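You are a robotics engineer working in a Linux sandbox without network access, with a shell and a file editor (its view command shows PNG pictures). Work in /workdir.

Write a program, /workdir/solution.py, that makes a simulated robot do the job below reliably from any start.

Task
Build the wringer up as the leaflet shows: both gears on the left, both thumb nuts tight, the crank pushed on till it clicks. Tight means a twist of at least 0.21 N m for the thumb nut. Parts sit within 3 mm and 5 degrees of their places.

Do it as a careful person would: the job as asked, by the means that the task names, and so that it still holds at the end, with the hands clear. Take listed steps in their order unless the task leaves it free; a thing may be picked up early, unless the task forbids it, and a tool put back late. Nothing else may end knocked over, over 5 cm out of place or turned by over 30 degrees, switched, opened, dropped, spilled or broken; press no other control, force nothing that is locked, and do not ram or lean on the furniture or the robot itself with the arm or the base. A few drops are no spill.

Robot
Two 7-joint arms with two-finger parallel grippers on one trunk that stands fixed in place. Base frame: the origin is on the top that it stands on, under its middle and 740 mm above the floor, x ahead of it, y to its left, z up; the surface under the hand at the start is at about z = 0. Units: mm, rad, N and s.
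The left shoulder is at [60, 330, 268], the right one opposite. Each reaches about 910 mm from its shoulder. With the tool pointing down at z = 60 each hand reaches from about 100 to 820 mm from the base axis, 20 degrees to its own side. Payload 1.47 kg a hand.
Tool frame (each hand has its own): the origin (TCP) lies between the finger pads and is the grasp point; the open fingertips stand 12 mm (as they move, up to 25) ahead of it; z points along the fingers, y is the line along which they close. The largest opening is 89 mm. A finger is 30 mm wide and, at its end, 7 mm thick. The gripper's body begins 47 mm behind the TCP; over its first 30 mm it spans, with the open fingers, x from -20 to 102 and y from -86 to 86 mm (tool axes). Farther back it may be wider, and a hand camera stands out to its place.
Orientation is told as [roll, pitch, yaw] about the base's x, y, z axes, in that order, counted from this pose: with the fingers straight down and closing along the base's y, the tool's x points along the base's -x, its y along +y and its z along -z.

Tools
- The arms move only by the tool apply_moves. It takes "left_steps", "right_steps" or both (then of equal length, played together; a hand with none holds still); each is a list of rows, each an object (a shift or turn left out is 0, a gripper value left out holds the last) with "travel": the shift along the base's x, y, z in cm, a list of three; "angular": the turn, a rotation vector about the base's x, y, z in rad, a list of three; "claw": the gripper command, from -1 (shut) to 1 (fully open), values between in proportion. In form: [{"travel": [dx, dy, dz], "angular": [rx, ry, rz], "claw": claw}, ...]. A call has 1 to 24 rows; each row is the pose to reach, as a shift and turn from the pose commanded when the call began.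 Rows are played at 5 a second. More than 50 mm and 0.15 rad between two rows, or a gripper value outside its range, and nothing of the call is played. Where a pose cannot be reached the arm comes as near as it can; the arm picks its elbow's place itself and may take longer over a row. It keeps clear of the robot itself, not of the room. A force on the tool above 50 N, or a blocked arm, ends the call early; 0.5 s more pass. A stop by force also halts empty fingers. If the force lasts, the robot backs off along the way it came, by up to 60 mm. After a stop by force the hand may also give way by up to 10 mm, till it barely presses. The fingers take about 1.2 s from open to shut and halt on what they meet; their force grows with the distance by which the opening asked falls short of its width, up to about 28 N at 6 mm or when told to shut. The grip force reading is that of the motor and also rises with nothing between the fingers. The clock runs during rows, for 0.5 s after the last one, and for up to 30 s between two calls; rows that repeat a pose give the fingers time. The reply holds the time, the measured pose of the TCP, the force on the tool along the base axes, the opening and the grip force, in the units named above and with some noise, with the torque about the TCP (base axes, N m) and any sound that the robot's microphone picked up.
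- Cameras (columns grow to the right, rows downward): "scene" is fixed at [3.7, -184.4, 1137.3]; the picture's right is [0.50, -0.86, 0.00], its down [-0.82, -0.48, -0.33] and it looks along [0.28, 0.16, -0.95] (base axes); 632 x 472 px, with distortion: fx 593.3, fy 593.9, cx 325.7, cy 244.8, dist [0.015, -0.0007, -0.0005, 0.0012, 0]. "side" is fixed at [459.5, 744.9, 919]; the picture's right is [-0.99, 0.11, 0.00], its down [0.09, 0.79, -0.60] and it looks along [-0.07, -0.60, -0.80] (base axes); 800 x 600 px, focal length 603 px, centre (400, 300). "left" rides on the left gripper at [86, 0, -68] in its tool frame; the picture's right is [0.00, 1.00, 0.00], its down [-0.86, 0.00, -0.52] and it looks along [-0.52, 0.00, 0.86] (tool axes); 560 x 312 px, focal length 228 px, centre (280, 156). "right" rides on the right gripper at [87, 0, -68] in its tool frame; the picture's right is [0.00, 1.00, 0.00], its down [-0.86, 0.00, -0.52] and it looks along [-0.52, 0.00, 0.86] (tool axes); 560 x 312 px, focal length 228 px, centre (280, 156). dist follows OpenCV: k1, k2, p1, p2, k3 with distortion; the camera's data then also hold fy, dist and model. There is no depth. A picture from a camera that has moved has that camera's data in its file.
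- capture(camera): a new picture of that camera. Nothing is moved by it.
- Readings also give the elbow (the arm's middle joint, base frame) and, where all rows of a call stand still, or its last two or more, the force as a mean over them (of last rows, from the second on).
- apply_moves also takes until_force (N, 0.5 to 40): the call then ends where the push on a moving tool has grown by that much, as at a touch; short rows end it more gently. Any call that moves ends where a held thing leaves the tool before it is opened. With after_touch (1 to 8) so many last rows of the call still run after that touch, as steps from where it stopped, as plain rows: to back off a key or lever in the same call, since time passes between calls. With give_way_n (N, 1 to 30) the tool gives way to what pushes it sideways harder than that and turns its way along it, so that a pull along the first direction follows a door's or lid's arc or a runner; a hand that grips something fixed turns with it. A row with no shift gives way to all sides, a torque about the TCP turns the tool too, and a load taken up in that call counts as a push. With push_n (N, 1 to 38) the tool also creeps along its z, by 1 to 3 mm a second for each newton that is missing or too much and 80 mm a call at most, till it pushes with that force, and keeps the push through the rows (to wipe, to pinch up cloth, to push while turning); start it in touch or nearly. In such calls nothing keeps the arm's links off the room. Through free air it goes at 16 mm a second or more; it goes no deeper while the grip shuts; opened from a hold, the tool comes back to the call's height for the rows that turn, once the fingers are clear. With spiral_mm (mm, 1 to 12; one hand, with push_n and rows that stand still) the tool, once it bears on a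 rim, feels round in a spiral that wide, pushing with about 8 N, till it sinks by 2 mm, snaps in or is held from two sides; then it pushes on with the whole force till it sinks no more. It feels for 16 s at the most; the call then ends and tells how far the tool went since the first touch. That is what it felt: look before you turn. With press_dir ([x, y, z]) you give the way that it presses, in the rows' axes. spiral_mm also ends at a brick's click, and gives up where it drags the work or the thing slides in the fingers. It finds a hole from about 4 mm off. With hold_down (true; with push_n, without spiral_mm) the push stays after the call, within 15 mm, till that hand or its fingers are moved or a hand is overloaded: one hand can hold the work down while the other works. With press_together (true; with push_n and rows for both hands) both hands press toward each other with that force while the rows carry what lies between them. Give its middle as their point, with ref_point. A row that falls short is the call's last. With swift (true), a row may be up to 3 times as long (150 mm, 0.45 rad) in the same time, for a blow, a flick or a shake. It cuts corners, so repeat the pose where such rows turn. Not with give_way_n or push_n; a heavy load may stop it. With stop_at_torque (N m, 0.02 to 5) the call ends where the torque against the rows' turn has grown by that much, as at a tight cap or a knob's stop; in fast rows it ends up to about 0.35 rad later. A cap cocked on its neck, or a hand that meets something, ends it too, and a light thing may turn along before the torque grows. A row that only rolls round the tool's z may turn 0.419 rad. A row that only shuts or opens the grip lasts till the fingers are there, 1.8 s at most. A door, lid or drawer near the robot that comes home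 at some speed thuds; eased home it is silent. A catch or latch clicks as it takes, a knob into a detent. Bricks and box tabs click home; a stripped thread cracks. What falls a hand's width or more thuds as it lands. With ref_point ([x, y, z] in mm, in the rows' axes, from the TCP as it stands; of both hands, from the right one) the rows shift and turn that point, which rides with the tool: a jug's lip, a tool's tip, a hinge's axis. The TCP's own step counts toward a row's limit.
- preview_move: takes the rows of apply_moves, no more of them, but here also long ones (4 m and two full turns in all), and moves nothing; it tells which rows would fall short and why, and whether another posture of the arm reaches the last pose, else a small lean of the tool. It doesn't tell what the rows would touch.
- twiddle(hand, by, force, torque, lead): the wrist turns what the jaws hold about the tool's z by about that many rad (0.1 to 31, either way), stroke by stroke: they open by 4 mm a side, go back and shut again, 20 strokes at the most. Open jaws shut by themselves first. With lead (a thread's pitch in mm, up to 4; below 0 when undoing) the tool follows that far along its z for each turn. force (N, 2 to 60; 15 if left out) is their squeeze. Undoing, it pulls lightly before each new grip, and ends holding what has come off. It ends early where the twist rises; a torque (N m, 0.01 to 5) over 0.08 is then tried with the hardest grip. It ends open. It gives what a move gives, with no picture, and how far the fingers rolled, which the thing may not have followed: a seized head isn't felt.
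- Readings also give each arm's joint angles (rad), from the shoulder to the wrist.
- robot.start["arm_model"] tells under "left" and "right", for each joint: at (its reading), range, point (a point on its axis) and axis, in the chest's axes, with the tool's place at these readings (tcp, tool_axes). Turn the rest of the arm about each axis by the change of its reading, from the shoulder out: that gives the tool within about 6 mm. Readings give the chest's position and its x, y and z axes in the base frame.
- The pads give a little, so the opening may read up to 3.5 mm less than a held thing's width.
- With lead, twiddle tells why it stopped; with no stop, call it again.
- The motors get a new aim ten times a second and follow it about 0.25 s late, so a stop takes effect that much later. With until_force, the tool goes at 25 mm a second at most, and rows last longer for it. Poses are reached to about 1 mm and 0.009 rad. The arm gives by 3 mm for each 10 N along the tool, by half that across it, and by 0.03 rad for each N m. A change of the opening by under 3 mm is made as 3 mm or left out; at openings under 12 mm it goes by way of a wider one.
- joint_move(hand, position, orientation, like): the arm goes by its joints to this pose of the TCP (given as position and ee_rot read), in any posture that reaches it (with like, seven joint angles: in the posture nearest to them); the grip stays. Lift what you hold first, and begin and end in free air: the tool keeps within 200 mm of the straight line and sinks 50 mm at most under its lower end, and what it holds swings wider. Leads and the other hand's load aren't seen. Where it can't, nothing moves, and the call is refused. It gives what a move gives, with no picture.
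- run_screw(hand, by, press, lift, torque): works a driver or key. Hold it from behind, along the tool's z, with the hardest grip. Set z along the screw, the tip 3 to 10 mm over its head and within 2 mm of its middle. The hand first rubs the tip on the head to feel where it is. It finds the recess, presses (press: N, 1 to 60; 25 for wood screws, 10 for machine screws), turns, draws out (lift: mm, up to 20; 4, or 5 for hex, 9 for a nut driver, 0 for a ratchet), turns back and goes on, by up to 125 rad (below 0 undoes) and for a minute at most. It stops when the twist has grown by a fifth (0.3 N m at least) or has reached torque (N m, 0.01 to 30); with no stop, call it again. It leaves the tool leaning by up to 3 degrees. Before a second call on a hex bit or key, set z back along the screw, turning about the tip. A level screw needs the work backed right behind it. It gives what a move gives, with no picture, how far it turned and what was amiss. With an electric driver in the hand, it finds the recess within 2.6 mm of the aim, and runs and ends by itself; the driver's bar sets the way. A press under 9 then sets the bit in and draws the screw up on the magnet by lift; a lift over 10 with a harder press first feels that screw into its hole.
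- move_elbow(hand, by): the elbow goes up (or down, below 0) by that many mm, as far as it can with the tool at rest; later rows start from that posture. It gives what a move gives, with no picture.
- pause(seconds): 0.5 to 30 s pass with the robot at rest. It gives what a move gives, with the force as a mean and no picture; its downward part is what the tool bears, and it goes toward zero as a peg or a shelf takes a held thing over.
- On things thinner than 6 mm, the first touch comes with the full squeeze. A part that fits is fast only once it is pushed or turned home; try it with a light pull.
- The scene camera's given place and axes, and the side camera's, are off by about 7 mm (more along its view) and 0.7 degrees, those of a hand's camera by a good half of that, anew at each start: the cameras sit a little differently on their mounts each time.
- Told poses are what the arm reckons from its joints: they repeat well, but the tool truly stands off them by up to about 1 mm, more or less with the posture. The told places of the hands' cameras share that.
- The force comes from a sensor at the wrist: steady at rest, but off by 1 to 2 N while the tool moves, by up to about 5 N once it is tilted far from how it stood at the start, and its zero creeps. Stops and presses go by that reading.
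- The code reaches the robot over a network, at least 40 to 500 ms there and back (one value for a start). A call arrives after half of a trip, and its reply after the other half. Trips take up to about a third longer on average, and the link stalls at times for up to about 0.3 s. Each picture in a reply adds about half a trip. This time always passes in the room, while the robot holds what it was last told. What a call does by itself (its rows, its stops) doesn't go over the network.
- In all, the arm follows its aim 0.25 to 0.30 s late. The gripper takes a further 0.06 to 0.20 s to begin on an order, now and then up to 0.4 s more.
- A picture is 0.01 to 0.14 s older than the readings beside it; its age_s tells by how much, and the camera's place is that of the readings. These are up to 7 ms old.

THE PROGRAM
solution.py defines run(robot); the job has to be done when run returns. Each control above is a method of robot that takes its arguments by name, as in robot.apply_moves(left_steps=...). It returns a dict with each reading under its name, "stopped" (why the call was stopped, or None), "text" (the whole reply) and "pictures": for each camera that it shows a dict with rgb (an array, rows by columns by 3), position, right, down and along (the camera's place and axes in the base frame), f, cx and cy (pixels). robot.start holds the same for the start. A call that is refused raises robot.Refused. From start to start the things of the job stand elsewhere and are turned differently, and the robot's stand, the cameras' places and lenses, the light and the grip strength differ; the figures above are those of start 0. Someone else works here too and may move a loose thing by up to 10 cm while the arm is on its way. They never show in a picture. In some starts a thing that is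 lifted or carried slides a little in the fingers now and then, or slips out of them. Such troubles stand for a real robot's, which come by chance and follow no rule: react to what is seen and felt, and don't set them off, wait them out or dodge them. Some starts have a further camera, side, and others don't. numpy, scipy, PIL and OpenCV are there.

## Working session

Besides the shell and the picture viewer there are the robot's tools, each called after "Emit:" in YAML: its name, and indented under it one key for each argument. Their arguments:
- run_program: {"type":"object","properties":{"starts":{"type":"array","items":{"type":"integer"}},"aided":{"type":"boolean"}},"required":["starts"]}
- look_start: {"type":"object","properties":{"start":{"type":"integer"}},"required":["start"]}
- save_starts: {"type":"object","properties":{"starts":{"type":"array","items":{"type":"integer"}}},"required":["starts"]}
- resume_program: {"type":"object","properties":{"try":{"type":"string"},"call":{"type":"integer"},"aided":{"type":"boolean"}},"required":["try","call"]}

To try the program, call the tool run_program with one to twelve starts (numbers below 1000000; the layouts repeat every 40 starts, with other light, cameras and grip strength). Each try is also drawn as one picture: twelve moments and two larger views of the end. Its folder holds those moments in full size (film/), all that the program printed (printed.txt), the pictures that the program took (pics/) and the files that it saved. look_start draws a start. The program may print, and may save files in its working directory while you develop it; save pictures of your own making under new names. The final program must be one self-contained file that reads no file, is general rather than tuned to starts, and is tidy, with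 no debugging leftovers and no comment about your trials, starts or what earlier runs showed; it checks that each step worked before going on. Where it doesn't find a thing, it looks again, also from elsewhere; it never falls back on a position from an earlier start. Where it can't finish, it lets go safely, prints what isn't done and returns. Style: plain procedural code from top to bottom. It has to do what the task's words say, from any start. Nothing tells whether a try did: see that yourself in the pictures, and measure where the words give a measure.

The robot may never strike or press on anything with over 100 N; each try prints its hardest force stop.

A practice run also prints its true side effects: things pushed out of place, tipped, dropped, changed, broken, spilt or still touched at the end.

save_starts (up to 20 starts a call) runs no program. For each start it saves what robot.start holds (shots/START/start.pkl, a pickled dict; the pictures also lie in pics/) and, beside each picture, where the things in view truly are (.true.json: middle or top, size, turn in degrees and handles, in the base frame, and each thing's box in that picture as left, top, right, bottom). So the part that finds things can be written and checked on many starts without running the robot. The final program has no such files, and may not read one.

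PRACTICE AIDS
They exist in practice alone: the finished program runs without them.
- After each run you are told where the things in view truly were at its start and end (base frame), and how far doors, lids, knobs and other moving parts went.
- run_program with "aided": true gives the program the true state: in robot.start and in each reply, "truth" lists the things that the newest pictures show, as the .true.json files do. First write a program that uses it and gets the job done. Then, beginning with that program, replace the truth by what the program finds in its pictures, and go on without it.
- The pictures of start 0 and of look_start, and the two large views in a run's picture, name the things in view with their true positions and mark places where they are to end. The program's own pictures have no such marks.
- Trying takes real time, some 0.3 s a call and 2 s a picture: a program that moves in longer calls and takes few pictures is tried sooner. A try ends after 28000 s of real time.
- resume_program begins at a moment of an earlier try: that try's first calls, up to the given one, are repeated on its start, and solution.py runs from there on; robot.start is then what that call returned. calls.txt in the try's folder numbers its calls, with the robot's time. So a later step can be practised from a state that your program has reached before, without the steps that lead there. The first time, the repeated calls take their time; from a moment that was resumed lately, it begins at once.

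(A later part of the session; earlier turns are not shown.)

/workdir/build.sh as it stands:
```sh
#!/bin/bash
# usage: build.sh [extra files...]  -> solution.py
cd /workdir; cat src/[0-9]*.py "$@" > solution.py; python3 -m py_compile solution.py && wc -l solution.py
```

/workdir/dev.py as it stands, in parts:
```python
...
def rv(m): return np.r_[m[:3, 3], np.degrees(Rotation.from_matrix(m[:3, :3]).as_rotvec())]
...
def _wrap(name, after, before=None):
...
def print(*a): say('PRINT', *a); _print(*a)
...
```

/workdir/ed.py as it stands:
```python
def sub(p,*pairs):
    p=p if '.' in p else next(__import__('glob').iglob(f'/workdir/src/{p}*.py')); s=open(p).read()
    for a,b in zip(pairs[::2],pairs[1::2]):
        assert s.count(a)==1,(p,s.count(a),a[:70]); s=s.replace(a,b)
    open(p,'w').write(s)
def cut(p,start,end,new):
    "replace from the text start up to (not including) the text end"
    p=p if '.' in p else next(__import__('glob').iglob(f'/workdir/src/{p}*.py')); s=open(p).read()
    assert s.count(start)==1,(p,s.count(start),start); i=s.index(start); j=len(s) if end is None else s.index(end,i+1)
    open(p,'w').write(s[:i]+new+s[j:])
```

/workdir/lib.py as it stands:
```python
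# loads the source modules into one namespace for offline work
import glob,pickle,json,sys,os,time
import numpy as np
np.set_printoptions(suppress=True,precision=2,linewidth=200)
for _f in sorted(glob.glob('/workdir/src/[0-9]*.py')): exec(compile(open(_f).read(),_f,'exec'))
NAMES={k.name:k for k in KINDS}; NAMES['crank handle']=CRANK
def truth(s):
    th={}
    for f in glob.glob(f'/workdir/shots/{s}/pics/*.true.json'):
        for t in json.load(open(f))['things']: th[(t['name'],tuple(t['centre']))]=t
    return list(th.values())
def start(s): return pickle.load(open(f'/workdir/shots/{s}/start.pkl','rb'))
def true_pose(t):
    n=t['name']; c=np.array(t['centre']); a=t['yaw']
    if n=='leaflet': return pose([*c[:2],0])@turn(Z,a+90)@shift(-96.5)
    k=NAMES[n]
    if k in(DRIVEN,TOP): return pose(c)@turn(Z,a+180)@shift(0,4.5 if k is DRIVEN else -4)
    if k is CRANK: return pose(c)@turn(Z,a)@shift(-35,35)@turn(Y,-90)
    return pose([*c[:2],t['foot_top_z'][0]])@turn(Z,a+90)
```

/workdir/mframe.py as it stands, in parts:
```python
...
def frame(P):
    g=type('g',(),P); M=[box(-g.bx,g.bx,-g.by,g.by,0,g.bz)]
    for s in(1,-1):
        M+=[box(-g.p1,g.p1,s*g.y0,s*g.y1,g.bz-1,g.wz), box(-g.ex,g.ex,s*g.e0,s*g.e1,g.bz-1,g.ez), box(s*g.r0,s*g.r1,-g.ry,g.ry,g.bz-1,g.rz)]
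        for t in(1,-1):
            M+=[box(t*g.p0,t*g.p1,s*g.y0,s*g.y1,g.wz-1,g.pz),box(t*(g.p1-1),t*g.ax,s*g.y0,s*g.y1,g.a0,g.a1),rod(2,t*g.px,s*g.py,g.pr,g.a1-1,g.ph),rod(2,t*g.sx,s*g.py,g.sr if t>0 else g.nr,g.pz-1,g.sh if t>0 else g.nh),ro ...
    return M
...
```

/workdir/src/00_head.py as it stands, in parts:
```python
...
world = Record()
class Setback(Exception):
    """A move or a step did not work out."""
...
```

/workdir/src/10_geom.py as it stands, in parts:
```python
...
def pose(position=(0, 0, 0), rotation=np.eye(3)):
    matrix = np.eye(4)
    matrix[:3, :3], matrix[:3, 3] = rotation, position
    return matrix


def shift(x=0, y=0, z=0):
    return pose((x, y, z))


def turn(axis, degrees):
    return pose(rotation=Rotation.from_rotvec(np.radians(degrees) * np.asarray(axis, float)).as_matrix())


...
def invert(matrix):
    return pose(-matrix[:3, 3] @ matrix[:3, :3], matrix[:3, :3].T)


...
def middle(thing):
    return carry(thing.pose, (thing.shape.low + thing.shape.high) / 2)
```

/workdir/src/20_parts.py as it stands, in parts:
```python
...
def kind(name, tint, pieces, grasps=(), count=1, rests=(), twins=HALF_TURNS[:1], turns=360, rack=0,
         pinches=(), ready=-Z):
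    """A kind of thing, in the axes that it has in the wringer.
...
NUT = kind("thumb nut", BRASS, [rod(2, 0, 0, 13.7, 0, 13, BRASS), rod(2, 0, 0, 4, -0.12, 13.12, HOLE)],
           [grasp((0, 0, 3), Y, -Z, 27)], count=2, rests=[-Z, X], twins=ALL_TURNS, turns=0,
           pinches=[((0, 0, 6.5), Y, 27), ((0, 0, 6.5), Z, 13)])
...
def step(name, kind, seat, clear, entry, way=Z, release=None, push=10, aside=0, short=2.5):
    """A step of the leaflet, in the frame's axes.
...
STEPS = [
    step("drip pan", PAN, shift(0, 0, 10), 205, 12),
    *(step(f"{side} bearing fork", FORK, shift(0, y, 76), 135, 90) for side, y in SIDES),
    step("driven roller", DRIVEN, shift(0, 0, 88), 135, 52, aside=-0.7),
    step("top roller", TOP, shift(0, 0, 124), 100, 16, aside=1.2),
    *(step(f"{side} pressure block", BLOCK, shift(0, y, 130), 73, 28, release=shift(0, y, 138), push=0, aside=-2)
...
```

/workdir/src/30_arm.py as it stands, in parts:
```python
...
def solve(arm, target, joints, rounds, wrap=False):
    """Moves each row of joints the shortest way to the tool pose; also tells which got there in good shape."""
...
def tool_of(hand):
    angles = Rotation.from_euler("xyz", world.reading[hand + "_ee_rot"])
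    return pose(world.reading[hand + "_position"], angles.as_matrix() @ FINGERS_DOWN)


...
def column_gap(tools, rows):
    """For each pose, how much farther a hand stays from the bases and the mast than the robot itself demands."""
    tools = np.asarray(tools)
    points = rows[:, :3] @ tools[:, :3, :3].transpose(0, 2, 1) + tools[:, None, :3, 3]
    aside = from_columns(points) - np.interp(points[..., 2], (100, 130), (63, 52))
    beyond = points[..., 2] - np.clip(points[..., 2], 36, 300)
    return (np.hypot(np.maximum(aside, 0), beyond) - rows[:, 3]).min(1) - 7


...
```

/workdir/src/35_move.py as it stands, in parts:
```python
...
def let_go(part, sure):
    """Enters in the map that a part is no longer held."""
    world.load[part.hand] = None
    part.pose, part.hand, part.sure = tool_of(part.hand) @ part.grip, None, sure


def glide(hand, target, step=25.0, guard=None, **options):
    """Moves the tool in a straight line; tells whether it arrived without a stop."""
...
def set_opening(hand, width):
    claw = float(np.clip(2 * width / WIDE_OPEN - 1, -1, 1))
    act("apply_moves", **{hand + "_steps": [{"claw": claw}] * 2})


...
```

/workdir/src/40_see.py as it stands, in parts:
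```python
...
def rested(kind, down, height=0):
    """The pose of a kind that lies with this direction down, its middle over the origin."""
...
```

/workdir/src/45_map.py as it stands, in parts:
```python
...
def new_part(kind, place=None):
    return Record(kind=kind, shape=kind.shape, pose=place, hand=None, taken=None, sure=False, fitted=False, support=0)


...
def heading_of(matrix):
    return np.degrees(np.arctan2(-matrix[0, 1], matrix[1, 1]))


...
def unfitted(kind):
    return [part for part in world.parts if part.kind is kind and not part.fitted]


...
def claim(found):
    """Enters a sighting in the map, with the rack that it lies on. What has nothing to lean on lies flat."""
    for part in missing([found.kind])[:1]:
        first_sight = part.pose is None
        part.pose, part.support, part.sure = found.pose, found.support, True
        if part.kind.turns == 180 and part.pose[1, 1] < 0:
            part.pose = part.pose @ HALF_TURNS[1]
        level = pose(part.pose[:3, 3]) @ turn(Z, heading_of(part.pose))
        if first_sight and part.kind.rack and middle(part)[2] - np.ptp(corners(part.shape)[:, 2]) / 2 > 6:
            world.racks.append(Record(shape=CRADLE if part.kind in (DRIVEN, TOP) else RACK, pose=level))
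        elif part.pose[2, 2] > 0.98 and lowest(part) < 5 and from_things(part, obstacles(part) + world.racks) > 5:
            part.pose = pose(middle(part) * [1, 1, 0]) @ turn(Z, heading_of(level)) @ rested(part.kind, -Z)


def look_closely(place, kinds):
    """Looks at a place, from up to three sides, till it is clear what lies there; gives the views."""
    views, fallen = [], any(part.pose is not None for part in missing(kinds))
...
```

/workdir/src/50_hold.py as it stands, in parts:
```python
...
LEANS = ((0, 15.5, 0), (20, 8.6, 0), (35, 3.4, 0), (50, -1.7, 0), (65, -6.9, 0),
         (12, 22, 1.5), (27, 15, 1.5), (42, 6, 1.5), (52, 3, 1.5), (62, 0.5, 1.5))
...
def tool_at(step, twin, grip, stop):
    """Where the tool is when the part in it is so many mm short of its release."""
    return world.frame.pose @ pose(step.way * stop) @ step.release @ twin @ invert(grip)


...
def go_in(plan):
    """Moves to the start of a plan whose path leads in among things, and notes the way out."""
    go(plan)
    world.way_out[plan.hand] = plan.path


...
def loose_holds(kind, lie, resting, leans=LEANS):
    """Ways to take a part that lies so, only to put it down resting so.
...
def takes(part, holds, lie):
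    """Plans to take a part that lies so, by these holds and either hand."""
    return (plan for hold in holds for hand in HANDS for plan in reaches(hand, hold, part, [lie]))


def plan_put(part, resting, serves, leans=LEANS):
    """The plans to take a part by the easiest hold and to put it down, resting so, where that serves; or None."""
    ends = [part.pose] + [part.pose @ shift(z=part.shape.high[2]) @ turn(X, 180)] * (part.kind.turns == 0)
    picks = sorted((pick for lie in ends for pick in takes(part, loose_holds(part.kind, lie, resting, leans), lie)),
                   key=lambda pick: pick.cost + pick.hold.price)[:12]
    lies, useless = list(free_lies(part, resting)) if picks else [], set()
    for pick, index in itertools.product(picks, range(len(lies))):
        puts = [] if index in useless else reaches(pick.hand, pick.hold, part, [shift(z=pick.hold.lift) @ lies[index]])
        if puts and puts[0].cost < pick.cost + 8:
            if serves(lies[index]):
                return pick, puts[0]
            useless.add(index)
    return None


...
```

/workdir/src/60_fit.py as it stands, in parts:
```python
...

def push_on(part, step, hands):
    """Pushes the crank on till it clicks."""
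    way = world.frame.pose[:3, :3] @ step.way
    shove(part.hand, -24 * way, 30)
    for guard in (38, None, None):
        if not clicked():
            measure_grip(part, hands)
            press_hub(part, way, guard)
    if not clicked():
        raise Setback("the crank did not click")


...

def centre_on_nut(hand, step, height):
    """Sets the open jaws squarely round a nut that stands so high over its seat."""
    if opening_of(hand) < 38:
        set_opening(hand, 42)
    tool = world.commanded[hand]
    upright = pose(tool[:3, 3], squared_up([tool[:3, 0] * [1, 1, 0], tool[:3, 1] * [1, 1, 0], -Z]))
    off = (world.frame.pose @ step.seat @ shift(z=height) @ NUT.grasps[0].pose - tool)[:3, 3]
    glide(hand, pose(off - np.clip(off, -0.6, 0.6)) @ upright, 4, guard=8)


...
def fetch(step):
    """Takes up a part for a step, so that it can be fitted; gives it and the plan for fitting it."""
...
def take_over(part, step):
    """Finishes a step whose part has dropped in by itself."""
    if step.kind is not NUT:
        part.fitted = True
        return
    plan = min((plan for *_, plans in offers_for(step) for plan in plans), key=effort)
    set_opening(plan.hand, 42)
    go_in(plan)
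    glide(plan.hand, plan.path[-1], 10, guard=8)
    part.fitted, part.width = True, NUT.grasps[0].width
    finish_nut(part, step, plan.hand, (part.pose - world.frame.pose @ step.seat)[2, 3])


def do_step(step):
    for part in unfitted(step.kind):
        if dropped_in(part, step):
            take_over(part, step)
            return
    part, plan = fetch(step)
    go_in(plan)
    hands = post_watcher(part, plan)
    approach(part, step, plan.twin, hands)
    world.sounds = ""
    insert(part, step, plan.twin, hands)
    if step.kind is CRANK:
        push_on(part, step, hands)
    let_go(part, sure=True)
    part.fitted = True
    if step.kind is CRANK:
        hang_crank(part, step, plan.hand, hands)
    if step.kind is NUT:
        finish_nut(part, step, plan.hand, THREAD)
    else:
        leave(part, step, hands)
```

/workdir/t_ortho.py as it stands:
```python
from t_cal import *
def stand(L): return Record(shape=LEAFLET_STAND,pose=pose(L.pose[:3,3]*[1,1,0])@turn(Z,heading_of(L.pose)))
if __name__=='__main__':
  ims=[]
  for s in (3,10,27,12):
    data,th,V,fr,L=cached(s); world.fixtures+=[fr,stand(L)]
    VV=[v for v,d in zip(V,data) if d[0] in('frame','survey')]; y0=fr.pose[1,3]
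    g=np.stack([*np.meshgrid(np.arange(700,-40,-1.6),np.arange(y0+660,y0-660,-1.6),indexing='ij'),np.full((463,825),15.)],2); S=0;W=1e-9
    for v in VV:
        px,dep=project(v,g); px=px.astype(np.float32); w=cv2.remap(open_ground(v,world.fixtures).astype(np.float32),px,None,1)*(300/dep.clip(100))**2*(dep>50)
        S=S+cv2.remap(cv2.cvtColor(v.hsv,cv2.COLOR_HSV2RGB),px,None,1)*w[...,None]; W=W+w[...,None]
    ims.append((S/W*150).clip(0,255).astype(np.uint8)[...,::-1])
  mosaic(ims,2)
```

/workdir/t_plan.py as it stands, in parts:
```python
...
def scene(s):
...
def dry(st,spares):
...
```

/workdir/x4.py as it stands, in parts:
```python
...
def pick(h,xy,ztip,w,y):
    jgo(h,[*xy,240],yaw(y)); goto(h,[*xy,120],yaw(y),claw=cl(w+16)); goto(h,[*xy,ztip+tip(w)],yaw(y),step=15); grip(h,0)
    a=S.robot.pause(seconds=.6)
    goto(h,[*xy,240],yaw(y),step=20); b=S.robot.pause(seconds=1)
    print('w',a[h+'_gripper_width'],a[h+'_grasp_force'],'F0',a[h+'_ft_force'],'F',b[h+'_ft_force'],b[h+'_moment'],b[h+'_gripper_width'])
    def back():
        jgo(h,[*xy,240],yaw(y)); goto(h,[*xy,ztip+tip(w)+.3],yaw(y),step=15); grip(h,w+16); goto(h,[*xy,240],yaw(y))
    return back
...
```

```bash
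cd /workdir && cut -c1-40 runs/045_start250/printed.txt; sed -n 2p runs/045_start250/printed.txt
```

```text
heading -30 roll 1 True
-30 35 3 94 [3.2] left hand would fall s
-30 35 10 94 [3.2] left hand would fall 
-30 35 18 94 [3.2] left hand would fall 
-30 35 26 94 [3.2] left hand would fall 
-30 35 40 90 [-0.8] left hand would fall
-30 35 70 90 [-0.8] left hand would fall
-30 35 130 102 [11.2] left hand would fa
-30 55 3 78 [4.8] left hand would fall s
-30 55 10 86 [10.1] left hand would fall
-30 55 18 86 [10.1] left hand would fall
-30 55 26 86 [10.1] left hand would fall
-30 55 40 86 [10.1] left hand would fall
-30 55 70 82 [6.2] left hand would fall 
-30 55 130 74 [9.3] left hand would fall
-30 75 3 82 [11.1] left hand would fall 
-30 75 10 82 [10.3] left hand would fall
-30 75 18 82 [10.3] left hand would fall
-30 75 26 82 [10.3] left hand would fall
-30 75 40 82 [10.3] left hand would fall
-30 75 70 78 [6.4] left hand would fall 
-30 75 130 70 [9.6] left hand would fall
heading -110 roll 1 False
-30 35 3 94 [3.2] left hand would fall short: row 10, 11, 12, 13, 14, 15, 16, 17, 18, 19, 20, 21, 22, 23 (row 10: the arm would meet the robot's body; short by 3.0 mm and 0.0 rad; no clear posture reaches the last pose from here)
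```

```bash
cd /workdir && cat t_plan.py; ./build.sh; (time python3 t_plan.py $(seq 0 19) > o1.txt 2>&1) 2>&1 | grep real & (python3 t_plan.py $(seq 20 39) > o2.txt 2>&1); wait; head -5 o1.txt
```

```text
from t_ortho import *
def scene(s):
    st=start(s); wake_up(Record(start=st)); th=truth(s)
    for f in glob.glob(f'runs/008_start{s}/data.pkl'): th=pickle.load(open(f,'rb'))[2]
    lf=next(t for t in th if t['name']=='leaflet'); dr=next(t for t in th if t['name']=='driven roller')
    x,y=round(dr['centre'][0]+90,-1),round(dr['centre'][1]-311,-1)
    world.frame=Record(shape=FRAME.shape,pose=shift(x,y)); world.leaflet=Record(shape=LEAFLET_STAND,pose=true_pose(lf)@turn(Y,28))
    world.fixtures+=[world.frame,world.leaflet]; world.unknown=[Record(shape=solid([box(220,1200,y+q*WORK_SPAN,y+q*2000,0,270,DARK) for q in (1,)]),pose=np.eye(4))]
    c=map_cells(0); world.table=(c[...,0]<700)&(c[...,1]>y-490)
    world.parts=[new_part(k) for k in KINDS for _ in range(k.count)]
    for t in th:
        if t['name'] in NAMES:
            p=true_pose(t)
            if t['name']=='feed board' and t.get('tilt',0)>15: p=pose(t['centre'])@turn(Y,-t['tilt'])@shift(z=-4)
            claim(new_part(NAMES[t['name']],p))
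def deg(pl): return f'{np.degrees(np.arccos(min(-pl.path[0][2,2],1))):.0f}'
def dry(st,spares):
    "the planning of fetch without the robot"
    offers=[(h,hold,pl) for h in HANDS for hold in st.kind.grasps if (pl:=fittings(h,hold,st))]
    if not offers: return spares[0],f'NOOFFER({st.name})'
    o=''; t1=time.time()
    for left in (3,2,1,0):
        ch=[(*pr,p) for p in spares if (pr:=plan_transfer(p,p.pose,offers))]; best=min(ch,key=lambda c:c[0],default=None)
        if left and not is_handy(best,offers):
            pr,p=next(((pr,p) for p in spares if (pr:=plan_relay(p,offers))),(None,None))
            if not pr and best is None: pr,p=next(((pr,p) for p in spares if (pr:=plan_rescue(p))),(None,None)); o+='X'*bool(pr)
            if pr:
                o+=f'R{pr[0].hand[0]}[{pr[0].cost:.1f} g{min(column_gap(pr[0].path,pr[0].rows).min(),99):.0f}]{deg(pr[0])}/{deg(pr[1])}>'; o+=f'h{pr[0].hold.lift}' if pr[0].hold.lift else ''; p.pose=shift(z=-pr[0].hold.lift)@pr[1].lie; continue
        if best is None: return spares[0],o+f'FAIL({st.name})'
        g=column_gap(best[1].path,best[1].rows).min()
        return best[3],o+f'{best[1].hand[0]}{best[0]:.1f}'+(f'(g{g:.0f})' if g<18 else '')+(f':{time.time()-t1:.0f}s' if time.time()-t1>8 else '')
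if __name__=='__main__':
  for s in map(int,sys.argv[1:]):
    try: scene(s)
    except StopIteration: continue
    out=[]; t0=time.time()
    for st in STEPS:
        spares=[p for p in world.parts if p.kind is st.kind and not p.fitted and p.sure]
        if not spares: out.append('?'); continue
        p,o=dry(st,spares); out.append(o)
        p.fitted=True; p.pose=world.frame.pose@st.seat
    print(s,world.frame.pose[:2,3],' '.join(out),round(time.time()-t0),flush=True)
2310 solution.py
real	8m16.061s
0 [340.  50.] l0.6 l0.4 r0.4 r1.0 l1.0 r0.6 l0.8(g14) l0.4 l0.5 r0.6 l0.5(g16) Rl[0.8 g18]20/20>l0.4:10s l2.5 l1.7 Rl[0.7 g99]20/20>Rl[3.7 g99]20/70>r6.8 31
1 [340.  50.] r0.6 l0.6 l2.1 r1.0 l1.0 r0.7 l2.0 l0.4 r1.7 r0.6 l0.4 l0.4 l2.5 l1.7 Rl[0.7 g99]20/20>Rl[3.7 g99]20/70>r6.8 20
3 [ 290. -100.] r0.7 l0.8 r4.8 r0.6 r0.6 l0.8 l3.0(g11) l0.5 l0.7(g17) r0.6 Rl[0.6 g65]20/20>l0.6:23s Rr[0.8 g88]35/35>l1.3:12s l1.9 r1.6 Rl[0.8 g99]20/20>Rl[1.7 g99]20/70>r6.3 53
4 [ 340. -250.] r0.6 l0.7 r2.1 l1.0 l0.7 r0.8 r1.1 r0.3 r3.9 r0.7 r0.5 r1.6 l1.8 r1.5 Rr[0.2 g99]0/0>Rl[0.8 g99]20/70>r5.9 17
5 [ 340. -250.] r0.6 r0.6 r4.8 l1.0 l0.7 r2.9 Rr[2.5 g49]65/65>r5.5 r0.8 r1.7 r0.7 r0.6 r1.6 l1.8 r1.5 Rl[0.8 g99]20/20>Rl[3.6 g99]20/70>r8.4 22
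```

```bash
cd /workdir && cat o1.txt o2.txt > plan_old.txt && cat > e.py <<'EOF'
from ed import *
sub('30',
'''    """For each pose, how much farther a hand stays from the bases and the mast than the robot itself demands."""
''','''    """For each pose, how much farther a hand stays from the bases and the mast than the robot itself demands.

    The robot reckons with fingers that are a good deal thicker than they are.
    """
''',
"(np.hypot(np.maximum(aside, 0), beyond) - rows[:, 3]).min(1) - 7","(np.hypot(np.maximum(aside, 0), beyond) - np.maximum(rows[:, 3], 17)).min(1) - 7")
sub('45',
'''    return Record(kind=kind, shape=kind.shape, pose=place, hand=None, taken=None, sure=False, fitted=False, support=0)
''','''    """A thing in the map. It is sided once touch has told which of two ends that look alike is its top."""
    return Record(kind=kind, shape=kind.shape, pose=place, hand=None, taken=None, support=0,
                  sure=False, fitted=False, sided=False)


def end_over(kind):
    return shift(z=kind.shape.high[2] + kind.shape.low[2]) @ turn(X, 180)
''',
'''        first_sight = part.pose is None
''','''        first_sight, kept = part.pose is None, part.pose[:3, 2] @ found.pose[:3, 2] if part.sided else 0
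''',
'''            part.pose = pose(middle(part) * [1, 1, 0]) @ turn(Z, heading_of(level)) @ rested(part.kind, -Z)
''','''            part.pose = pose(middle(part) * [1, 1, 0]) @ turn(Z, heading_of(level)) @ rested(part.kind, -Z)
        part.sided = abs(kept) > 0.7
        if kept < -0.7:
            part.pose = part.pose @ end_over(part.kind)
''')
sub('50',
'''    ends = [part.pose] + [part.pose @ shift(z=part.shape.high[2]) @ turn(X, 180)] * (part.kind.turns == 0)
    picks = sorted((pick for lie in ends for pick in takes(part, loose_holds(part.kind, lie, resting, leans), lie)),
''','''    turns = part.kind.twins[::2] if part.sided else [np.eye(4)] + [end_over(part.kind)] * (part.kind.turns == 0)
    alike = [part.pose @ turned for turned in turns]
    picks = sorted((pick for lie in alike for pick in takes(part, loose_holds(part.kind, lie, resting, leans), lie)),
''')
sub('60',
'''def centre_on_nut(hand, step, height):''','''def feel_thread(part, step, twin):
    """Feels whether a nut bears on the thread. One that slides on down its stud is upside down."""
    deep = tool_at(step, twin, part.grip, -6)
    glide(part.hand, deep, 1.5, guard=4)
    if (tool_of(part.hand) - deep)[2, 3] < 2:
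        part.grip, part.home.lie, part.sided = part.grip @ end_over(NUT), part.home.lie @ end_over(NUT), True
        raise Setback(f"the {step.name} is upside down")


def allow_swing(plan):
    """Adds to a plan's track the postures through which the arm may swing while it turns a nut."""
    swivelled = plan.track[-1] + np.outer((-0.6, 0, 0.6), (-1, 0, 1, 0, 0, 0, 0))
    swivelled = solve(world.arms[plan.hand], plan.path[-1], swivelled, 10)[0]
    plan.track = np.vstack([plan.track, *(swivelled + spin * np.eye(7)[6] for spin in np.arange(0, 6, 0.8))])


def centre_on_nut(hand, step, height):''',
'''    set_opening(plan.hand, 42)
    go_in(plan)
''','''    allow_swing(plan)
    set_opening(plan.hand, 42)
    go_in(plan)
''',
'''    part, plan = fetch(step)
    go_in(plan)
''','''    part, plan = fetch(step)
    if step.kind is NUT:
        allow_swing(plan)
    go_in(plan)
''',
'''        push_on(part, step, hands)
    let_go(part, sure=True)
''','''        push_on(part, step, hands)
    if step.kind is NUT:
        feel_thread(part, step, plan.twin)
    let_go(part, sure=True)
''')
EOF
PYTHONPATH=. python3 e.py && ./build.sh && cat src/10_geom.py | sed -n 1,202p; diff src_bak6/60_fit.py src_bak7/60_fit.py
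```

```text
2344 solution.py
# ---------------------------------------------------------------- poses and solids

def pose(position=(0, 0, 0), rotation=np.eye(3)):
    matrix = np.eye(4)
    matrix[:3, :3], matrix[:3, 3] = rotation, position
    return matrix


def shift(x=0, y=0, z=0):
    return pose((x, y, z))


def turn(axis, degrees):
    return pose(rotation=Rotation.from_rotvec(np.radians(degrees) * np.asarray(axis, float)).as_matrix())


def unit(vectors):
    vectors = np.asarray(vectors, float)
    return vectors / np.maximum(np.linalg.norm(vectors, axis=-1, keepdims=True), 1e-9)


def invert(matrix):
    return pose(-matrix[:3, 3] @ matrix[:3, :3], matrix[:3, :3].T)


def carry(matrix, points):
    return points @ matrix[:3, :3].T + matrix[:3, 3]


def nudge(matrix, change):
    """The pose after a shift and a turn in its own axes."""
    return matrix @ pose(change[:3], Rotation.from_rotvec(change[3:]).as_matrix())


def difference(start, end):
    """The shift and the rotation vector, in base axes, from one pose to another."""
    return end[:3, 3] - start[:3, 3], Rotation.from_matrix(end[:3, :3] @ start[:3, :3].T).as_rotvec()


def apart(first, second):
    return float(np.linalg.norm(first[:3, 3] - second[:3, 3]))


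def blend(start, end, share):
    travel, spin = difference(start, end)
    return pose(start[:3, 3] + share * travel, Rotation.from_rotvec(share * spin).as_matrix() @ start[:3, :3])


def squared_up(columns):
    left, _, right = np.linalg.svd(np.column_stack(columns))
    return left @ right


def box(x0, x1, y0, y1, z0, z1, tint):
    low, high = np.array([x0, y0, z0], float), np.array([x1, y1, z1], float)
    return [*(low + high) / 2, *np.abs(high - low) / 2, -1, tint]


def rod(axis, a, b, radius, start, end, tint):
    """A cylinder along axis 0, 1 or 2; a and b are its other two coordinates."""
    return [*np.insert([float(a), b], axis, (start + end) / 2),
            *np.insert([float(radius), radius], axis, abs(end - start) / 2), axis, tint]


def solid(pieces):
    rows = np.array(pieces, float)
    centre, half, axis = rows[:, :3], rows[:, 3:6], rows[:, 6].astype(int)
    return Record(centre=centre, half=half, axis=axis, tint=rows[:, 7].astype(int),
                  round=(axis[:, None] >= 0) & (axis[:, None] != np.arange(3)),
                  low=(centre - half).min(0), high=(centre + half).max(0), balls=None, creases=None, hulls=None)


def distance(shape, points):
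    """Signed distance of points from a solid, in the solid's own axes."""
    offset = np.abs(points[:, None] - shape.centre)
    radial = np.sqrt((offset ** 2 * shape.round).sum(2, keepdims=True))
    over = np.where(shape.round, radial, offset) - shape.half
    outside = (np.maximum(over, 0) ** 2 * np.where(shape.round, 0.5, 1)).sum(2)
    return (np.sqrt(outside) + np.minimum(over.max(2), 0)).min(1)


def crossing(start, ray):
    """Where rays enter and leave the cube of half side one."""
    near, far = (-1 - start) / ray, (1 - start) / ray
    return np.maximum(np.minimum(near, far).max(-1), 0), np.minimum(np.maximum(near, far).min(-1), 1)


def blocked(shape, eye, points, grow=-0.2):
    """Which points the solid hides from the eye."""
    ray, size = eye - points + 1e-9, (shape.high - shape.low) / 2 + grow
    hit = np.less(*crossing((points - (shape.high + shape.low) / 2) / size, ray / size))
    half = np.maximum(shape.half + grow, 0.01)
    start, ray = (points[hit, None] - shape.centre) / half, ray[hit, None] / half
    enter, leave = crossing(start, ray)
    a, b = (ray * ray * shape.round).sum(2) + 1e-12, (ray * start * shape.round).sum(2)
    gap = b * b - a * ((start * start * shape.round).sum(2) - 1)
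    root = np.sqrt(np.maximum(gap, 0))
    hit[hit] = ((gap > 0) & (np.maximum(enter, (-b - root) / a) < np.minimum(leave, (-b + root) / a))).any(1)
    return hit


def balls(shape):
    """Rows of x, y, z and radius that fill a solid."""
    if shape.balls is None:
        rows = []
        for centre, half, curved, tint in zip(shape.centre, shape.half, shape.round, shape.tint):
            radius = half.min()
            if tint != HOLE:
                counts = np.ceil(2 * (half - radius) / max(1.4 * radius, 7)).astype(int) + 1
                grid = np.array(list(itertools.product(
                    *(np.linspace(radius - h, h - radius, n) for h, n in zip(half, counts)))))
                reach = np.linalg.norm(grid * curved, axis=1, keepdims=True)
                grid = np.where(curved, grid * np.minimum(1, (half - radius) / np.maximum(reach, 1e-6)), grid)
                rows += [[*(centre + point), radius] for point in grid]
        shape.balls = np.array(rows)
    return shape.balls


def coarse(rows, cell=28):
    """Fewer and larger balls that enclose these."""
    cells = np.unique(np.round(rows[:, :3] / cell), axis=0, return_inverse=True)[1].ravel()
    merged = []
    for group in (rows[cells == index] for index in range(cells.max() + 1)):
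        centre = np.average(group[:, :3], 0, group[:, 3] ** 3)
        merged.append([*centre, (np.linalg.norm(group[:, :3] - centre, axis=1) + group[:, 3]).max()])
    return np.array(merged)


def hulls(shape):
    """For each piece, 24 points that span it."""
    if shape.hulls is None:
        ring = np.radians(np.arange(24) // 2 * 30)
        drum = np.column_stack([np.tile(BOTH, 12), np.cos(ring), np.sin(ring)])
        cube = np.array(list(itertools.product(BOTH, repeat=3)) * 3)
        shape.hulls = np.array([centre + half * (cube if axis < 0 else np.roll(drum, axis, 1))
                                for centre, half, axis in zip(shape.centre, shape.half, shape.axis)])
    return shape.hulls


def spaced(half):
    count = max(int(2 * half / EDGE_STEP), 1)
    return ((np.arange(count) + 0.5) / count * 2 - 1)[:, None] * half


def edge_rows(points, along, outward, tint):
    return np.column_stack([points, *np.broadcast_arrays(along, outward, points)[:2], np.full(len(points), tint)])


def creases(shape):
    """Rows of point, direction, outward direction and tint along the solid's sharp edges."""
    if shape.creases is None:
        rows = []
        for centre, half, axis, tint in zip(shape.centre, shape.half, shape.axis, shape.tint):
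            lines = []
            for index in range(3):
                along, first, second = np.roll(np.eye(3), -index, 0)
                if axis < 0:
                    lines += [(centre + spaced(half[index]) * along + (a * first + b * second) * half,
                               along, a * first, b * second) for a, b in PAIRS]
                elif axis == index:
                    angles = spaced(np.pi * (half @ first)) / (half @ first)
                    radial = np.cos(angles) * first + np.sin(angles) * second
                    lines += [(centre + (radial + end * along) * half, np.cross(along, radial), radial, end * along)
                              for end in BOTH]
            for points, along, first, second in lines:
                sharp = sum(distance(shape, points + 0.08 * (a * first + b * second)) < 0 for a, b in PAIRS) == 1
                outward, shade = (-first, shape.tint[0]) if tint == HOLE else (unit(first + second), tint)
                rows.append(edge_rows(points, along, outward, shade)[sharp])
        shape.creases = np.vstack(rows)
    return shape.creases


def limbs(shape, eye):
    """The same rows along the lines where round pieces turn away from the eye."""
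    rows = [np.zeros((0, 10))]
    for centre, half, axis, tint in zip(shape.centre, shape.half, shape.axis, shape.tint):
        along, first, second = np.roll(np.eye(3), -axis, 0)
        a, b = (eye - centre) @ first, (eye - centre) @ second
        if axis >= 0 and tint != HOLE and np.hypot(a, b) > 1.05 * (half @ first):
            for angle in np.arctan2(b, a) + np.array(BOTH) * np.arccos((half @ first) / np.hypot(a, b)):
                radial = np.cos(angle) * first + np.sin(angle) * second
                rows.append(edge_rows(centre + spaced(half[axis]) * along + radial * half, along, radial, tint))
    return np.vstack(rows)


def corners(shape):
    return np.array(list(itertools.product(*zip(shape.low, shape.high))))


def farthest(shape, first, second):
    """How far a solid's corners move at the most from one pose to another."""
    return np.linalg.norm(carry(first - second, corners(shape)), axis=1).max()


def lowest(thing):
    return carry(thing.pose, hulls(thing.shape))[..., 2].min()


def middle(thing):
    return carry(thing.pose, (thing.shape.low + thing.shape.high) / 2)


7a8
> FEWEST_TURNS = 5
200c201
< def tighten(hand, step, height=THREAD):
---
> def tighten(hand, step, height):
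207c208
<         if "twist" in stopped and turned > 20:
---
>         if "twist" in stopped and turned > FEWEST_TURNS * 2 * np.pi:
308c309
< def leave(part, step, hands, tight):
---
> def leave(part, step, hands):
312a314,321
> 
> 
> def finish_nut(part, step, hand, height):
>     """Tightens a nut and leaves it. The other arm is parked first, as the turning hand swings wide."""
>     with contextlib.suppress(Setback):
>         park(OTHER[hand])
>     tight = tighten(hand, step, height)
>     leave(part, step, [hand])
327c336
<     leave(part, step, [plan.hand], tighten(plan.hand, step, (part.pose - world.frame.pose @ step.seat)[2, 3]))
---
>     finish_nut(part, step, plan.hand, (part.pose - world.frame.pose @ step.seat)[2, 3])
347c356,359
<     leave(part, step, hands, step.kind is not NUT or tighten(plan.hand, step))
---
>     if step.kind is NUT:
>         finish_nut(part, step, plan.hand, THREAD)
>     else:
>         leave(part, step, hands)
```

```bash
cd /workdir && cat > e.py <<'EOF'
from ed import *
sub('50',
'''    turns = part.kind.twins[::2] if part.sided else [np.eye(4)] + [end_over(part.kind)] * (part.kind.turns == 0)
    alike = [part.pose @ turned for turned in turns]
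    picks = sorted((pick for lie in alike for pick in takes(part, loose_holds(part.kind, lie, resting, leans), lie)),
''','''    picks = sorted((pick for lie in alike(part) for pick in takes(part, loose_holds(part.kind, lie, resting, leans), lie)),
''',
'''def plan_put(part, resting, serves, leans=LEANS):''','''def alike(part):
    """The poses that a part might as well be said to have, as far as that gives other ways to put it down."""
    if part.sided and part.pose[2, 2] < -0.8:
        return [part.pose @ twin for twin in part.kind.twins[::2]]
    return [part.pose] + [part.pose @ end_over(part.kind)] * (part.kind.turns == 0 and not part.sided)


def plan_put(part, resting, serves, leans=LEANS):''',
'''    picks = sorted((pick for lie in alike(part) for pick in takes(part, loose_holds(part.kind, lie, resting, leans), lie)),
                   key=lambda pick: pick.cost + pick.hold.price)[:12]
''','''    picks = [pick for lie in alike(part) for pick in takes(part, loose_holds(part.kind, lie, resting, leans), lie)]
    picks = sorted(picks, key=lambda pick: pick.cost + pick.hold.price)[:12]
''')
EOF
PYTHONPATH=. python3 e.py && ./build.sh && cat > t_x.py <<'EOF'
from t_plan import *
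for s in map(int,sys.argv[1:]):
    try: scene(s)
    except StopIteration: continue
    out=[]; t0=time.time()
    for st in STEPS:
        spares=[p for p in world.parts if p.kind is st.kind and not p.fitted and p.sure]
        if not spares: continue
        p=spares[0]
        if st.kind is NUT:
            p.sided=True; p.pose=p.pose@end_over(NUT)
            p,o=dry(st,[p]); out.append(o)
        p.fitted=True; p.pose=world.frame.pose@st.seat
    print(s,world.frame.pose[:2,3],' '.join(out),round(time.time()-t0),flush=True)
EOF
python3 t_x.py 0 1 3 4 > o1.txt 2>&1 & python3 t_x.py 5 10 13 17; wait; cat o1.txt
```

```text
2349 solution.py
5 [ 340. -250.] Rr[1.9 g99]62/28>Rr[0.8 g99]27/63>h5r3.1 Rr[2.0 g99]62/28>Rr[0.8 g99]27/63>h5r2.7 13
10 [340. -50.] Rr[2.2 g89]62/28>Rl[2.9 g71]42/48>h9l0.5:15s Rr[2.0 g99]62/28>Rr[0.6 g99]27/63>h5r0.3 21
13 [290. 100.] Rr[2.7 g12]62/28>Rl[0.9 g99]27/63>h5l0.4:18s Rr[2.9 g16]62/28>Rl[1.3 g55]27/63>h5l0.4:9s 28
17 [340.  50.] Rl[1.4 g88]62/28>Rr[0.7 g99]27/63>h5l0.4:21s Rl[2.1 g43]62/28>Rr[5.3 g34]27/63>h5l0.4 27
0 [340.  50.] Rl[1.9 g32]62/28>Rl[1.0 g86]27/63>h5l0.4:21s Rr[2.5 g12]62/28>Rl[1.3 g43]27/63>h5l0.3:13s 34
1 [340.  50.] Rr[2.0 g99]62/28>Rr[4.1 g94]62/28>h7l0.4:19s Rr[2.0 g99]62/28>Rl[1.3 g99]27/63>h5l0.3:26s 45
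3 [ 290. -100.] Rr[2.2 g93]62/28>Rr[5.3 g24]52/38>h9l1.5:20s Rr[2.3 g66]62/28>Rr[5.3 g21]62/28>h7l0.3:11s 32
4 [ 340. -250.] Rr[2.0 g99]62/28>Rr[0.9 g99]27/63>h5r3.1 Rr[1.9 g99]62/28>Rr[0.7 g99]27/63>h5r0.2 13
```

```bash
cd /workdir && cat > x_flip.py <<'EOF'
del STEPS[12:]; del STEPS[:9]
_mt = map_table
def map_table():
    _mt()
    for p in unfitted(NUT): p.sided = True; p.pose = p.pose @ end_over(NUT)
_wrap('feel_thread', lambda r, m, p, s, t: f'at {rv(invert(world.frame.pose) @ tool_of(p.hand) @ p.grip)}')
_wrap('claim', lambda r, m, f: f'{[(p.sided, p.pose[2, 2].round(2)) for p in world.parts if p.kind is NUT and p.pose is not None]}' if f.kind is NUT else None)
EOF
./build.sh dev.py x_flip.py; cp -r src src_t; sed -i 's#/workdir/src/#/workdir/src/#' lib.py; nohup python3 t_plan.py $(seq 0 39) > plan_new.txt 2>&1 &
```

```text
2482 solution.py
```

Emit:
run_program:
  starts: [240,243,248,250,253,257]

```text
start 240: the program ran to its end; ended at 1640 s after 589 calls; force stops 0; side effects: none; picture: runs/046_start240/film.png
truly, at the start (base frame, mm): drip pan middle [414.0, -258.0, 10.0], turned -69.0 degrees; bearing fork middle [448.0, -40.0, 25.0], turned 86.0 degrees; bearing fork middle [186.0, -142.0, 25.0], turned -163.0 degrees; driven roller middle [249.0, 361.0, 30.0], turned -180.0 degrees; top roller middle [323.0, 369.0, 30.0], turned -180.0 degrees; pressure block middle [132.0, -26.0, 11.0], turned -48.0 degrees; pressure block middle [412.0, -394.0, 11.0], turned 91.0 degrees; pressure spring middle [221.0, -44.0, 9.0], turned 98.0 degrees; pressure spring middle [269.0, -296.0, 9.0], turned 94.0 degrees; top bar middle [530.0, -285.0, 17.0], turned -90.0 degrees; feed board middle [416.0, 381.0, 16.0], turned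 -91.0 degrees; feed board middle [482.0, 375.0, 16.0], turned -90.0 degrees; thumb nut middle [130.0, -206.0, 7.0], turned -62.0 degrees; thumb nut middle [171.0, -294.0, 7.0], turned 136.0 degrees; crank handle middle [589.0, 391.0, 12.0], turned -10.0 degrees
truly, at the end (base frame, mm): drip pan middle [414.0, -258.0, 10.0], turned -69.0 degrees; bearing fork middle [448.0, -40.0, 25.0], turned 86.0 degrees; bearing fork middle [186.0, -142.0, 25.0], turned -163.0 degrees; driven roller middle [249.0, 361.0, 30.0], turned -180.0 degrees; top roller middle [323.0, 369.0, 30.0], turned -180.0 degrees; pressure block middle [132.0, -26.0, 11.0], turned -48.0 degrees; pressure block middle [412.0, -394.0, 11.0], turned 91.0 degrees; pressure spring middle [221.0, -44.0, 9.0], turned 98.0 degrees; pressure spring middle [269.0, -296.0, 9.0], turned 94.0 degrees; top bar middle [340.0, 50.0, 166.0], turned -90.0 degrees; feed board middle [416.0, 381.0, 16.0], turned -91.0 degrees; feed board middle [482.0, 375.0, 16.0], turned -90.0 degrees; thumb nut middle [360.0, -60.0, 178.0], turned 29.0 degrees; thumb nut middle [360.0, 160.0, 178.0], turned 26.0 degrees; crank handle middle [589.0, 391.0, 12.0], turned -10.0 degrees; milk hopper middle [445.0, 745.0, 34.0], turned -90.0 degrees
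left thumb nut: the left thumb nut is upside down
right thumb nut: the right thumb nut is upside down

start 243: the program ran to its end; ended at 1401 s after 504 calls; force stops 0; side effects: none; picture: runs/046_start243/film.png
truly, at the start (base frame, mm): drip pan middle [373.0, -430.0, 10.0], turned -97.0 degrees; bearing fork middle [69.0, -455.0, 25.0], turned -177.0 degrees; bearing fork middle [231.0, -345.0, 25.0], turned 114.0 degrees; driven roller middle [199.0, 211.0, 30.0], turned -180.0 degrees; top roller middle [273.0, 219.0, 30.0], turned -180.0 degrees; pressure block middle [193.0, -399.0, 11.0], turned -164.0 degrees; pressure block middle [379.0, -267.0, 11.0], turned 169.0 degrees; pressure spring middle [170.0, -109.0, 9.0], turned 48.0 degrees; pressure spring middle [193.0, -267.0, 9.0], turned 90.0 degrees; top bar middle [480.0, -435.0, 17.0], turned -90.0 degrees; feed board middle [347.0, 234.0, 16.0], turned -94.0 degrees; feed board middle [437.0, 256.0, 16.0], turned -86.0 degrees; thumb nut middle [249.0, -408.0, 7.0], turned -163.0 degrees; thumb nut middle [177.0, -464.0, 7.0], turned 97.0 degrees; crank handle middle [575.0, 216.0, 12.0], turned -3.0 degrees; leaflet middle [592.0, -65.0, 133.0], turned -91.0 degrees
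truly, at the end (base frame, mm): drip pan middle [373.0, -430.0, 10.0], turned -97.0 degrees; bearing fork middle [69.0, -455.0, 25.0], turned -177.0 degrees; bearing fork middle [231.0, -345.0, 25.0], turned 114.0 degrees; driven roller middle [199.0, 211.0, 30.0], turned -180.0 degrees; top roller middle [273.0, 219.0, 30.0], turned -180.0 degrees; pressure block middle [193.0, -399.0, 11.0], turned -164.0 degrees; pressure block middle [379.0, -267.0, 11.0], turned 169.0 degrees; pressure spring middle [170.0, -109.0, 9.0], turned 48.0 degrees; pressure spring middle [193.0, -267.0, 9.0], turned 90.0 degrees; top bar middle [290.0, -99.0, 166.0], turned -90.0 degrees; feed board middle [347.0, 234.0, 16.0], turned -94.0 degrees; feed board middle [437.0, 256.0, 16.0], turned -86.0 degrees; thumb nut middle [310.0, 10.0, 178.0], turned -135.0 degrees; thumb nut middle [310.0, -210.0, 178.0], turned 136.0 degrees; crank handle middle [575.0, 216.0, 12.0], turned -3.0 degrees; milk hopper middle [395.0, 595.0, 34.0], turned -90.0 degrees
left thumb nut: the thumb nut does not lie as it was seen
left thumb nut: no way was found to bring the left thumb nut to its place

start 248: the program ran to its end; ended at 1181 s after 558 calls; force stops 0; side effects: none; picture: runs/046_start248/film.png
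truly, at the start (base frame, mm): drip pan middle [293.0, -436.0, 10.0], turned -22.0 degrees; bearing fork middle [171.0, -670.0, 25.0], turned -71.0 degrees; bearing fork middle [106.0, -208.0, 25.0], turned -61.0 degrees; driven roller middle [249.0, 61.0, 30.0], turned -180.0 degrees; top roller middle [323.0, 69.0, 30.0], turned -180.0 degrees; pressure block middle [218.0, -550.0, 11.0], turned 20.0 degrees; pressure block middle [146.0, -555.0, 11.0], turned -52.0 degrees; pressure spring middle [421.0, -449.0, 9.0], turned 27.0 degrees; pressure spring middle [478.0, -299.0, 9.0], turned 54.0 degrees; top bar middle [535.0, -587.0, 17.0], turned -92.0 degrees; feed board middle [405.0, 41.0, 16.0], turned -83.0 degrees; feed board middle [482.0, 75.0, 16.0], turned -90.0 degrees; thumb nut middle [280.0, -579.0, 7.0], turned -119.0 degrees; thumb nut middle [333.0, -682.0, 7.0], turned 14.0 degrees; crank handle middle [588.0, 127.0, 12.0], turned 35.0 degrees; leaflet middle [647.0, -216.0, 133.0], turned -90.0 degrees
truly, at the end (base frame, mm): drip pan middle [236.0, -445.0, 10.0], turned -20.0 degrees; bearing fork middle [171.0, -670.0, 25.0], turned -71.0 degrees; bearing fork middle [106.0, -208.0, 25.0], turned -61.0 degrees; driven roller middle [249.0, 61.0, 30.0], turned -180.0 degrees; top roller middle [323.0, 69.0, 30.0], turned -180.0 degrees; pressure block middle [218.0, -550.0, 11.0], turned 20.0 degrees; pressure block middle [146.0, -555.0, 11.0], turned -52.0 degrees; pressure spring middle [421.0, -449.0, 9.0], turned 27.0 degrees; pressure spring middle [478.0, -299.0, 9.0], turned 54.0 degrees; top bar middle [341.0, -250.0, 166.0], turned -90.0 degrees; feed board middle [405.0, 41.0, 16.0], turned -83.0 degrees; feed board middle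 [482.0, 75.0, 16.0], turned -90.0 degrees; thumb nut middle [360.0, -360.0, 177.0], turned 151.0 degrees; thumb nut middle [361.0, -140.0, 178.0], turned -91.0 degrees; crank handle middle [588.0, 127.0, 12.0], turned 35.0 degrees; cream spout middle [449.0, 621.0, 24.0], turned -20.0 degrees
The left thumb nut did not take its torque.
right thumb nut: the thumb nut does not lie as it was seen
right thumb nut: the right thumb nut is upside down
right thumb nut: the thumb nut does not lie as it was seen
right thumb nut: the thumb nut does not lie as it was seen

start 250: the program ran to its end; ended at 1695 s after 754 calls; force stops 0; side effects: none; picture: runs/046_start250/film.png
truly, at the start (base frame, mm): drip pan middle [402.0, -302.0, 10.0], turned -80.0 degrees; bearing fork middle [458.0, -114.0, 25.0], turned 146.0 degrees; bearing fork middle [163.0, -83.0, 25.0], turned -36.0 degrees; driven roller middle [249.0, 261.0, 30.0], turned -180.0 degrees; top roller middle [323.0, 269.0, 30.0], turned -180.0 degrees; pressure block middle [219.0, -352.0, 11.0], turned 80.0 degrees; pressure block middle [279.0, -411.0, 11.0], turned 22.0 degrees; pressure spring middle [274.0, -462.0, 9.0], turned 9.0 degrees; pressure spring middle [67.0, -427.0, 9.0], turned -18.0 degrees; top bar middle [530.0, -385.0, 17.0], turned -90.0 degrees; feed board middle [397.0, 281.0, 16.0], turned -89.0 degrees; feed board middle [478.0, 266.0, 16.0], turned -95.0 degrees; thumb nut middle [242.0, -265.0, 7.0], turned -96.0 degrees; thumb nut middle [415.0, -485.0, 7.0], turned 118.0 degrees; crank handle middle [589.0, 292.0, 12.0], turned -25.0 degrees; leaflet middle [642.0, -23.0, 133.0], turned -88.0 degrees
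truly, at the end (base frame, mm): drip pan middle [402.0, -302.0, 10.0], turned -80.0 degrees; bearing fork middle [458.0, -114.0, 25.0], turned 146.0 degrees; bearing fork middle [163.0, -83.0, 25.0], turned -36.0 degrees; driven roller middle [249.0, 261.0, 30.0], turned -180.0 degrees; top roller middle [323.0, 269.0, 30.0], turned -180.0 degrees; pressure block middle [219.0, -352.0, 11.0], turned 80.0 degrees; pressure block middle [279.0, -411.0, 11.0], turned 22.0 degrees; pressure spring middle [274.0, -462.0, 9.0], turned 9.0 degrees; pressure spring middle [67.0, -427.0, 9.0], turned -18.0 degrees; top bar middle [341.0, -49.0, 166.0], turned -90.0 degrees; feed board middle [397.0, 281.0, 16.0], turned -89.0 degrees; feed board middle [478.0, 266.0, 16.0], turned -95.0 degrees; thumb nut middle [360.0, 60.0, 178.0], turned 108.0 degrees; thumb nut middle [360.0, -160.0, 178.0], turned 123.0 degrees; crank handle middle [589.0, 292.0, 12.0], turned -25.0 degrees; milk hopper middle [445.0, 645.0, 34.0], turned -90.0 degrees
left thumb nut: the right hand does not reach down with the thumb nut
left thumb nut: no clear way for the right arm
left thumb nut: no clear way for the right arm
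left thumb nut: the left thumb nut is upside down
right thumb nut: the thumb nut left the right hand
right thumb nut: the right thumb nut is upside down

start 253: the program ran to its end; ended at 774 s after 411 calls; force stops 0; side effects: none; picture: runs/046_start253/film.png
truly, at the start (base frame, mm): drip pan middle [359.0, -241.0, 10.0], turned -91.0 degrees; bearing fork middle [122.0, 35.0, 25.0], turned -61.0 degrees; bearing fork middle [230.0, -240.0, 25.0], turned -41.0 degrees; driven roller middle [199.0, 411.0, 30.0], turned -180.0 degrees; top roller middle [273.0, 419.0, 30.0], turned -180.0 degrees; pressure block middle [191.0, -173.0, 11.0], turned 134.0 degrees; pressure block middle [257.0, -83.0, 11.0], turned -30.0 degrees; pressure spring middle [193.0, 89.0, 9.0], turned -162.0 degrees; pressure spring middle [129.0, -106.0, 9.0], turned -89.0 degrees; top bar middle [478.0, -235.0, 17.0], turned -89.0 degrees; feed board middle [343.0, 419.0, 16.0], turned -92.0 degrees; feed board middle [427.0, 424.0, 16.0], turned -88.0 degrees; thumb nut middle [78.0, -208.0, 7.0], turned -127.0 degrees; thumb nut middle [165.0, -368.0, 7.0], turned -162.0 degrees; crank handle middle [618.0, 401.0, 12.0], turned 26.0 degrees; leaflet middle [580.0, 117.0, 133.0], turned -90.0 degrees
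truly, at the end (base frame, mm): drip pan middle [359.0, -241.0, 10.0], turned -91.0 degrees; bearing fork middle [122.0, 35.0, 25.0], turned -61.0 degrees; bearing fork middle [230.0, -240.0, 25.0], turned -41.0 degrees; driven roller middle [199.0, 411.0, 30.0], turned -180.0 degrees; top roller middle [273.0, 419.0, 30.0], turned -180.0 degrees; pressure block middle [191.0, -173.0, 11.0], turned 134.0 degrees; pressure block middle [257.0, -83.0, 11.0], turned -30.0 degrees; pressure spring middle [193.0, 89.0, 9.0], turned -162.0 degrees; pressure spring middle [129.0, -106.0, 9.0], turned -89.0 degrees; top bar middle [290.0, 101.0, 166.0], turned -90.0 degrees; feed board middle [343.0, 419.0, 16.0], turned -92.0 degrees; feed board middle [427.0, 424.0, 16.0], turned -88.0 degrees; thumb nut middle [310.0, 210.0, 178.0], turned 18.0 degrees; thumb nut middle [311.0, -10.0, 178.0], turned 28.0 degrees; crank handle middle [618.0, 401.0, 12.0], turned 26.0 degrees; milk hopper middle [395.0, 795.0, 34.0], turned -90.0 degrees
The left thumb nut did not take its torque.
The right thumb nut did not take its torque.

start 257: the program ran to its end; ended at 1563 s after 695 calls; force stops 0; side effects: none; picture: runs/046_start257/film.png
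truly, at the start (base frame, mm): drip pan middle [399.0, -332.0, 10.0], turned -87.0 degrees; bearing fork middle [171.0, 19.0, 25.0], turned 98.0 degrees; bearing fork middle [189.0, -201.0, 25.0], turned -121.0 degrees; driven roller middle [249.0, 361.0, 30.0], turned -180.0 degrees; top roller middle [323.0, 369.0, 30.0], turned -180.0 degrees; pressure block middle [402.0, -116.0, 11.0], turned -110.0 degrees; pressure block middle [128.0, -97.0, 11.0], turned -32.0 degrees; pressure spring middle [442.0, -166.0, 9.0], turned 170.0 degrees; pressure spring middle [166.0, -337.0, 9.0], turned -84.0 degrees; top bar middle [536.0, -288.0, 17.0], turned -90.0 degrees; feed board middle [389.0, 366.0, 16.0], turned -84.0 degrees; feed board middle [482.0, 379.0, 16.0], turned -91.0 degrees; thumb nut middle [291.0, -255.0, 7.0], turned 27.0 degrees; thumb nut middle [210.0, -362.0, 7.0], turned 4.0 degrees; crank handle middle [635.0, 366.0, 12.0], turned -15.0 degrees; leaflet middle [636.0, 64.0, 133.0], turned -88.0 degrees
truly, at the end (base frame, mm): drip pan middle [399.0, -332.0, 10.0], turned -87.0 degrees; bearing fork middle [171.0, 19.0, 25.0], turned 98.0 degrees; bearing fork middle [189.0, -201.0, 25.0], turned -121.0 degrees; driven roller middle [249.0, 361.0, 30.0], turned -180.0 degrees; top roller middle [323.0, 369.0, 30.0], turned -180.0 degrees; pressure block middle [402.0, -116.0, 11.0], turned -110.0 degrees; pressure block middle [128.0, -97.0, 11.0], turned -32.0 degrees; pressure spring middle [442.0, -166.0, 9.0], turned 170.0 degrees; pressure spring middle [166.0, -337.0, 9.0], turned -84.0 degrees; top bar middle [340.0, 51.0, 166.0], turned -90.0 degrees; feed board middle [389.0, 366.0, 16.0], turned -84.0 degrees; feed board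 middle [482.0, 379.0, 16.0], turned -91.0 degrees; thumb nut middle [360.0, 160.0, 178.0], turned -9.0 degrees; thumb nut middle [360.0, -60.0, 178.0], turned -42.0 degrees; crank handle middle [635.0, 366.0, 12.0], turned -15.0 degrees; milk hopper middle [445.0, 745.0, 34.0], turned -90.0 degrees
left thumb nut: the left thumb nut is upside down
left thumb nut: no clear way for the right arm
right thumb nut: the right thumb nut is upside down
```

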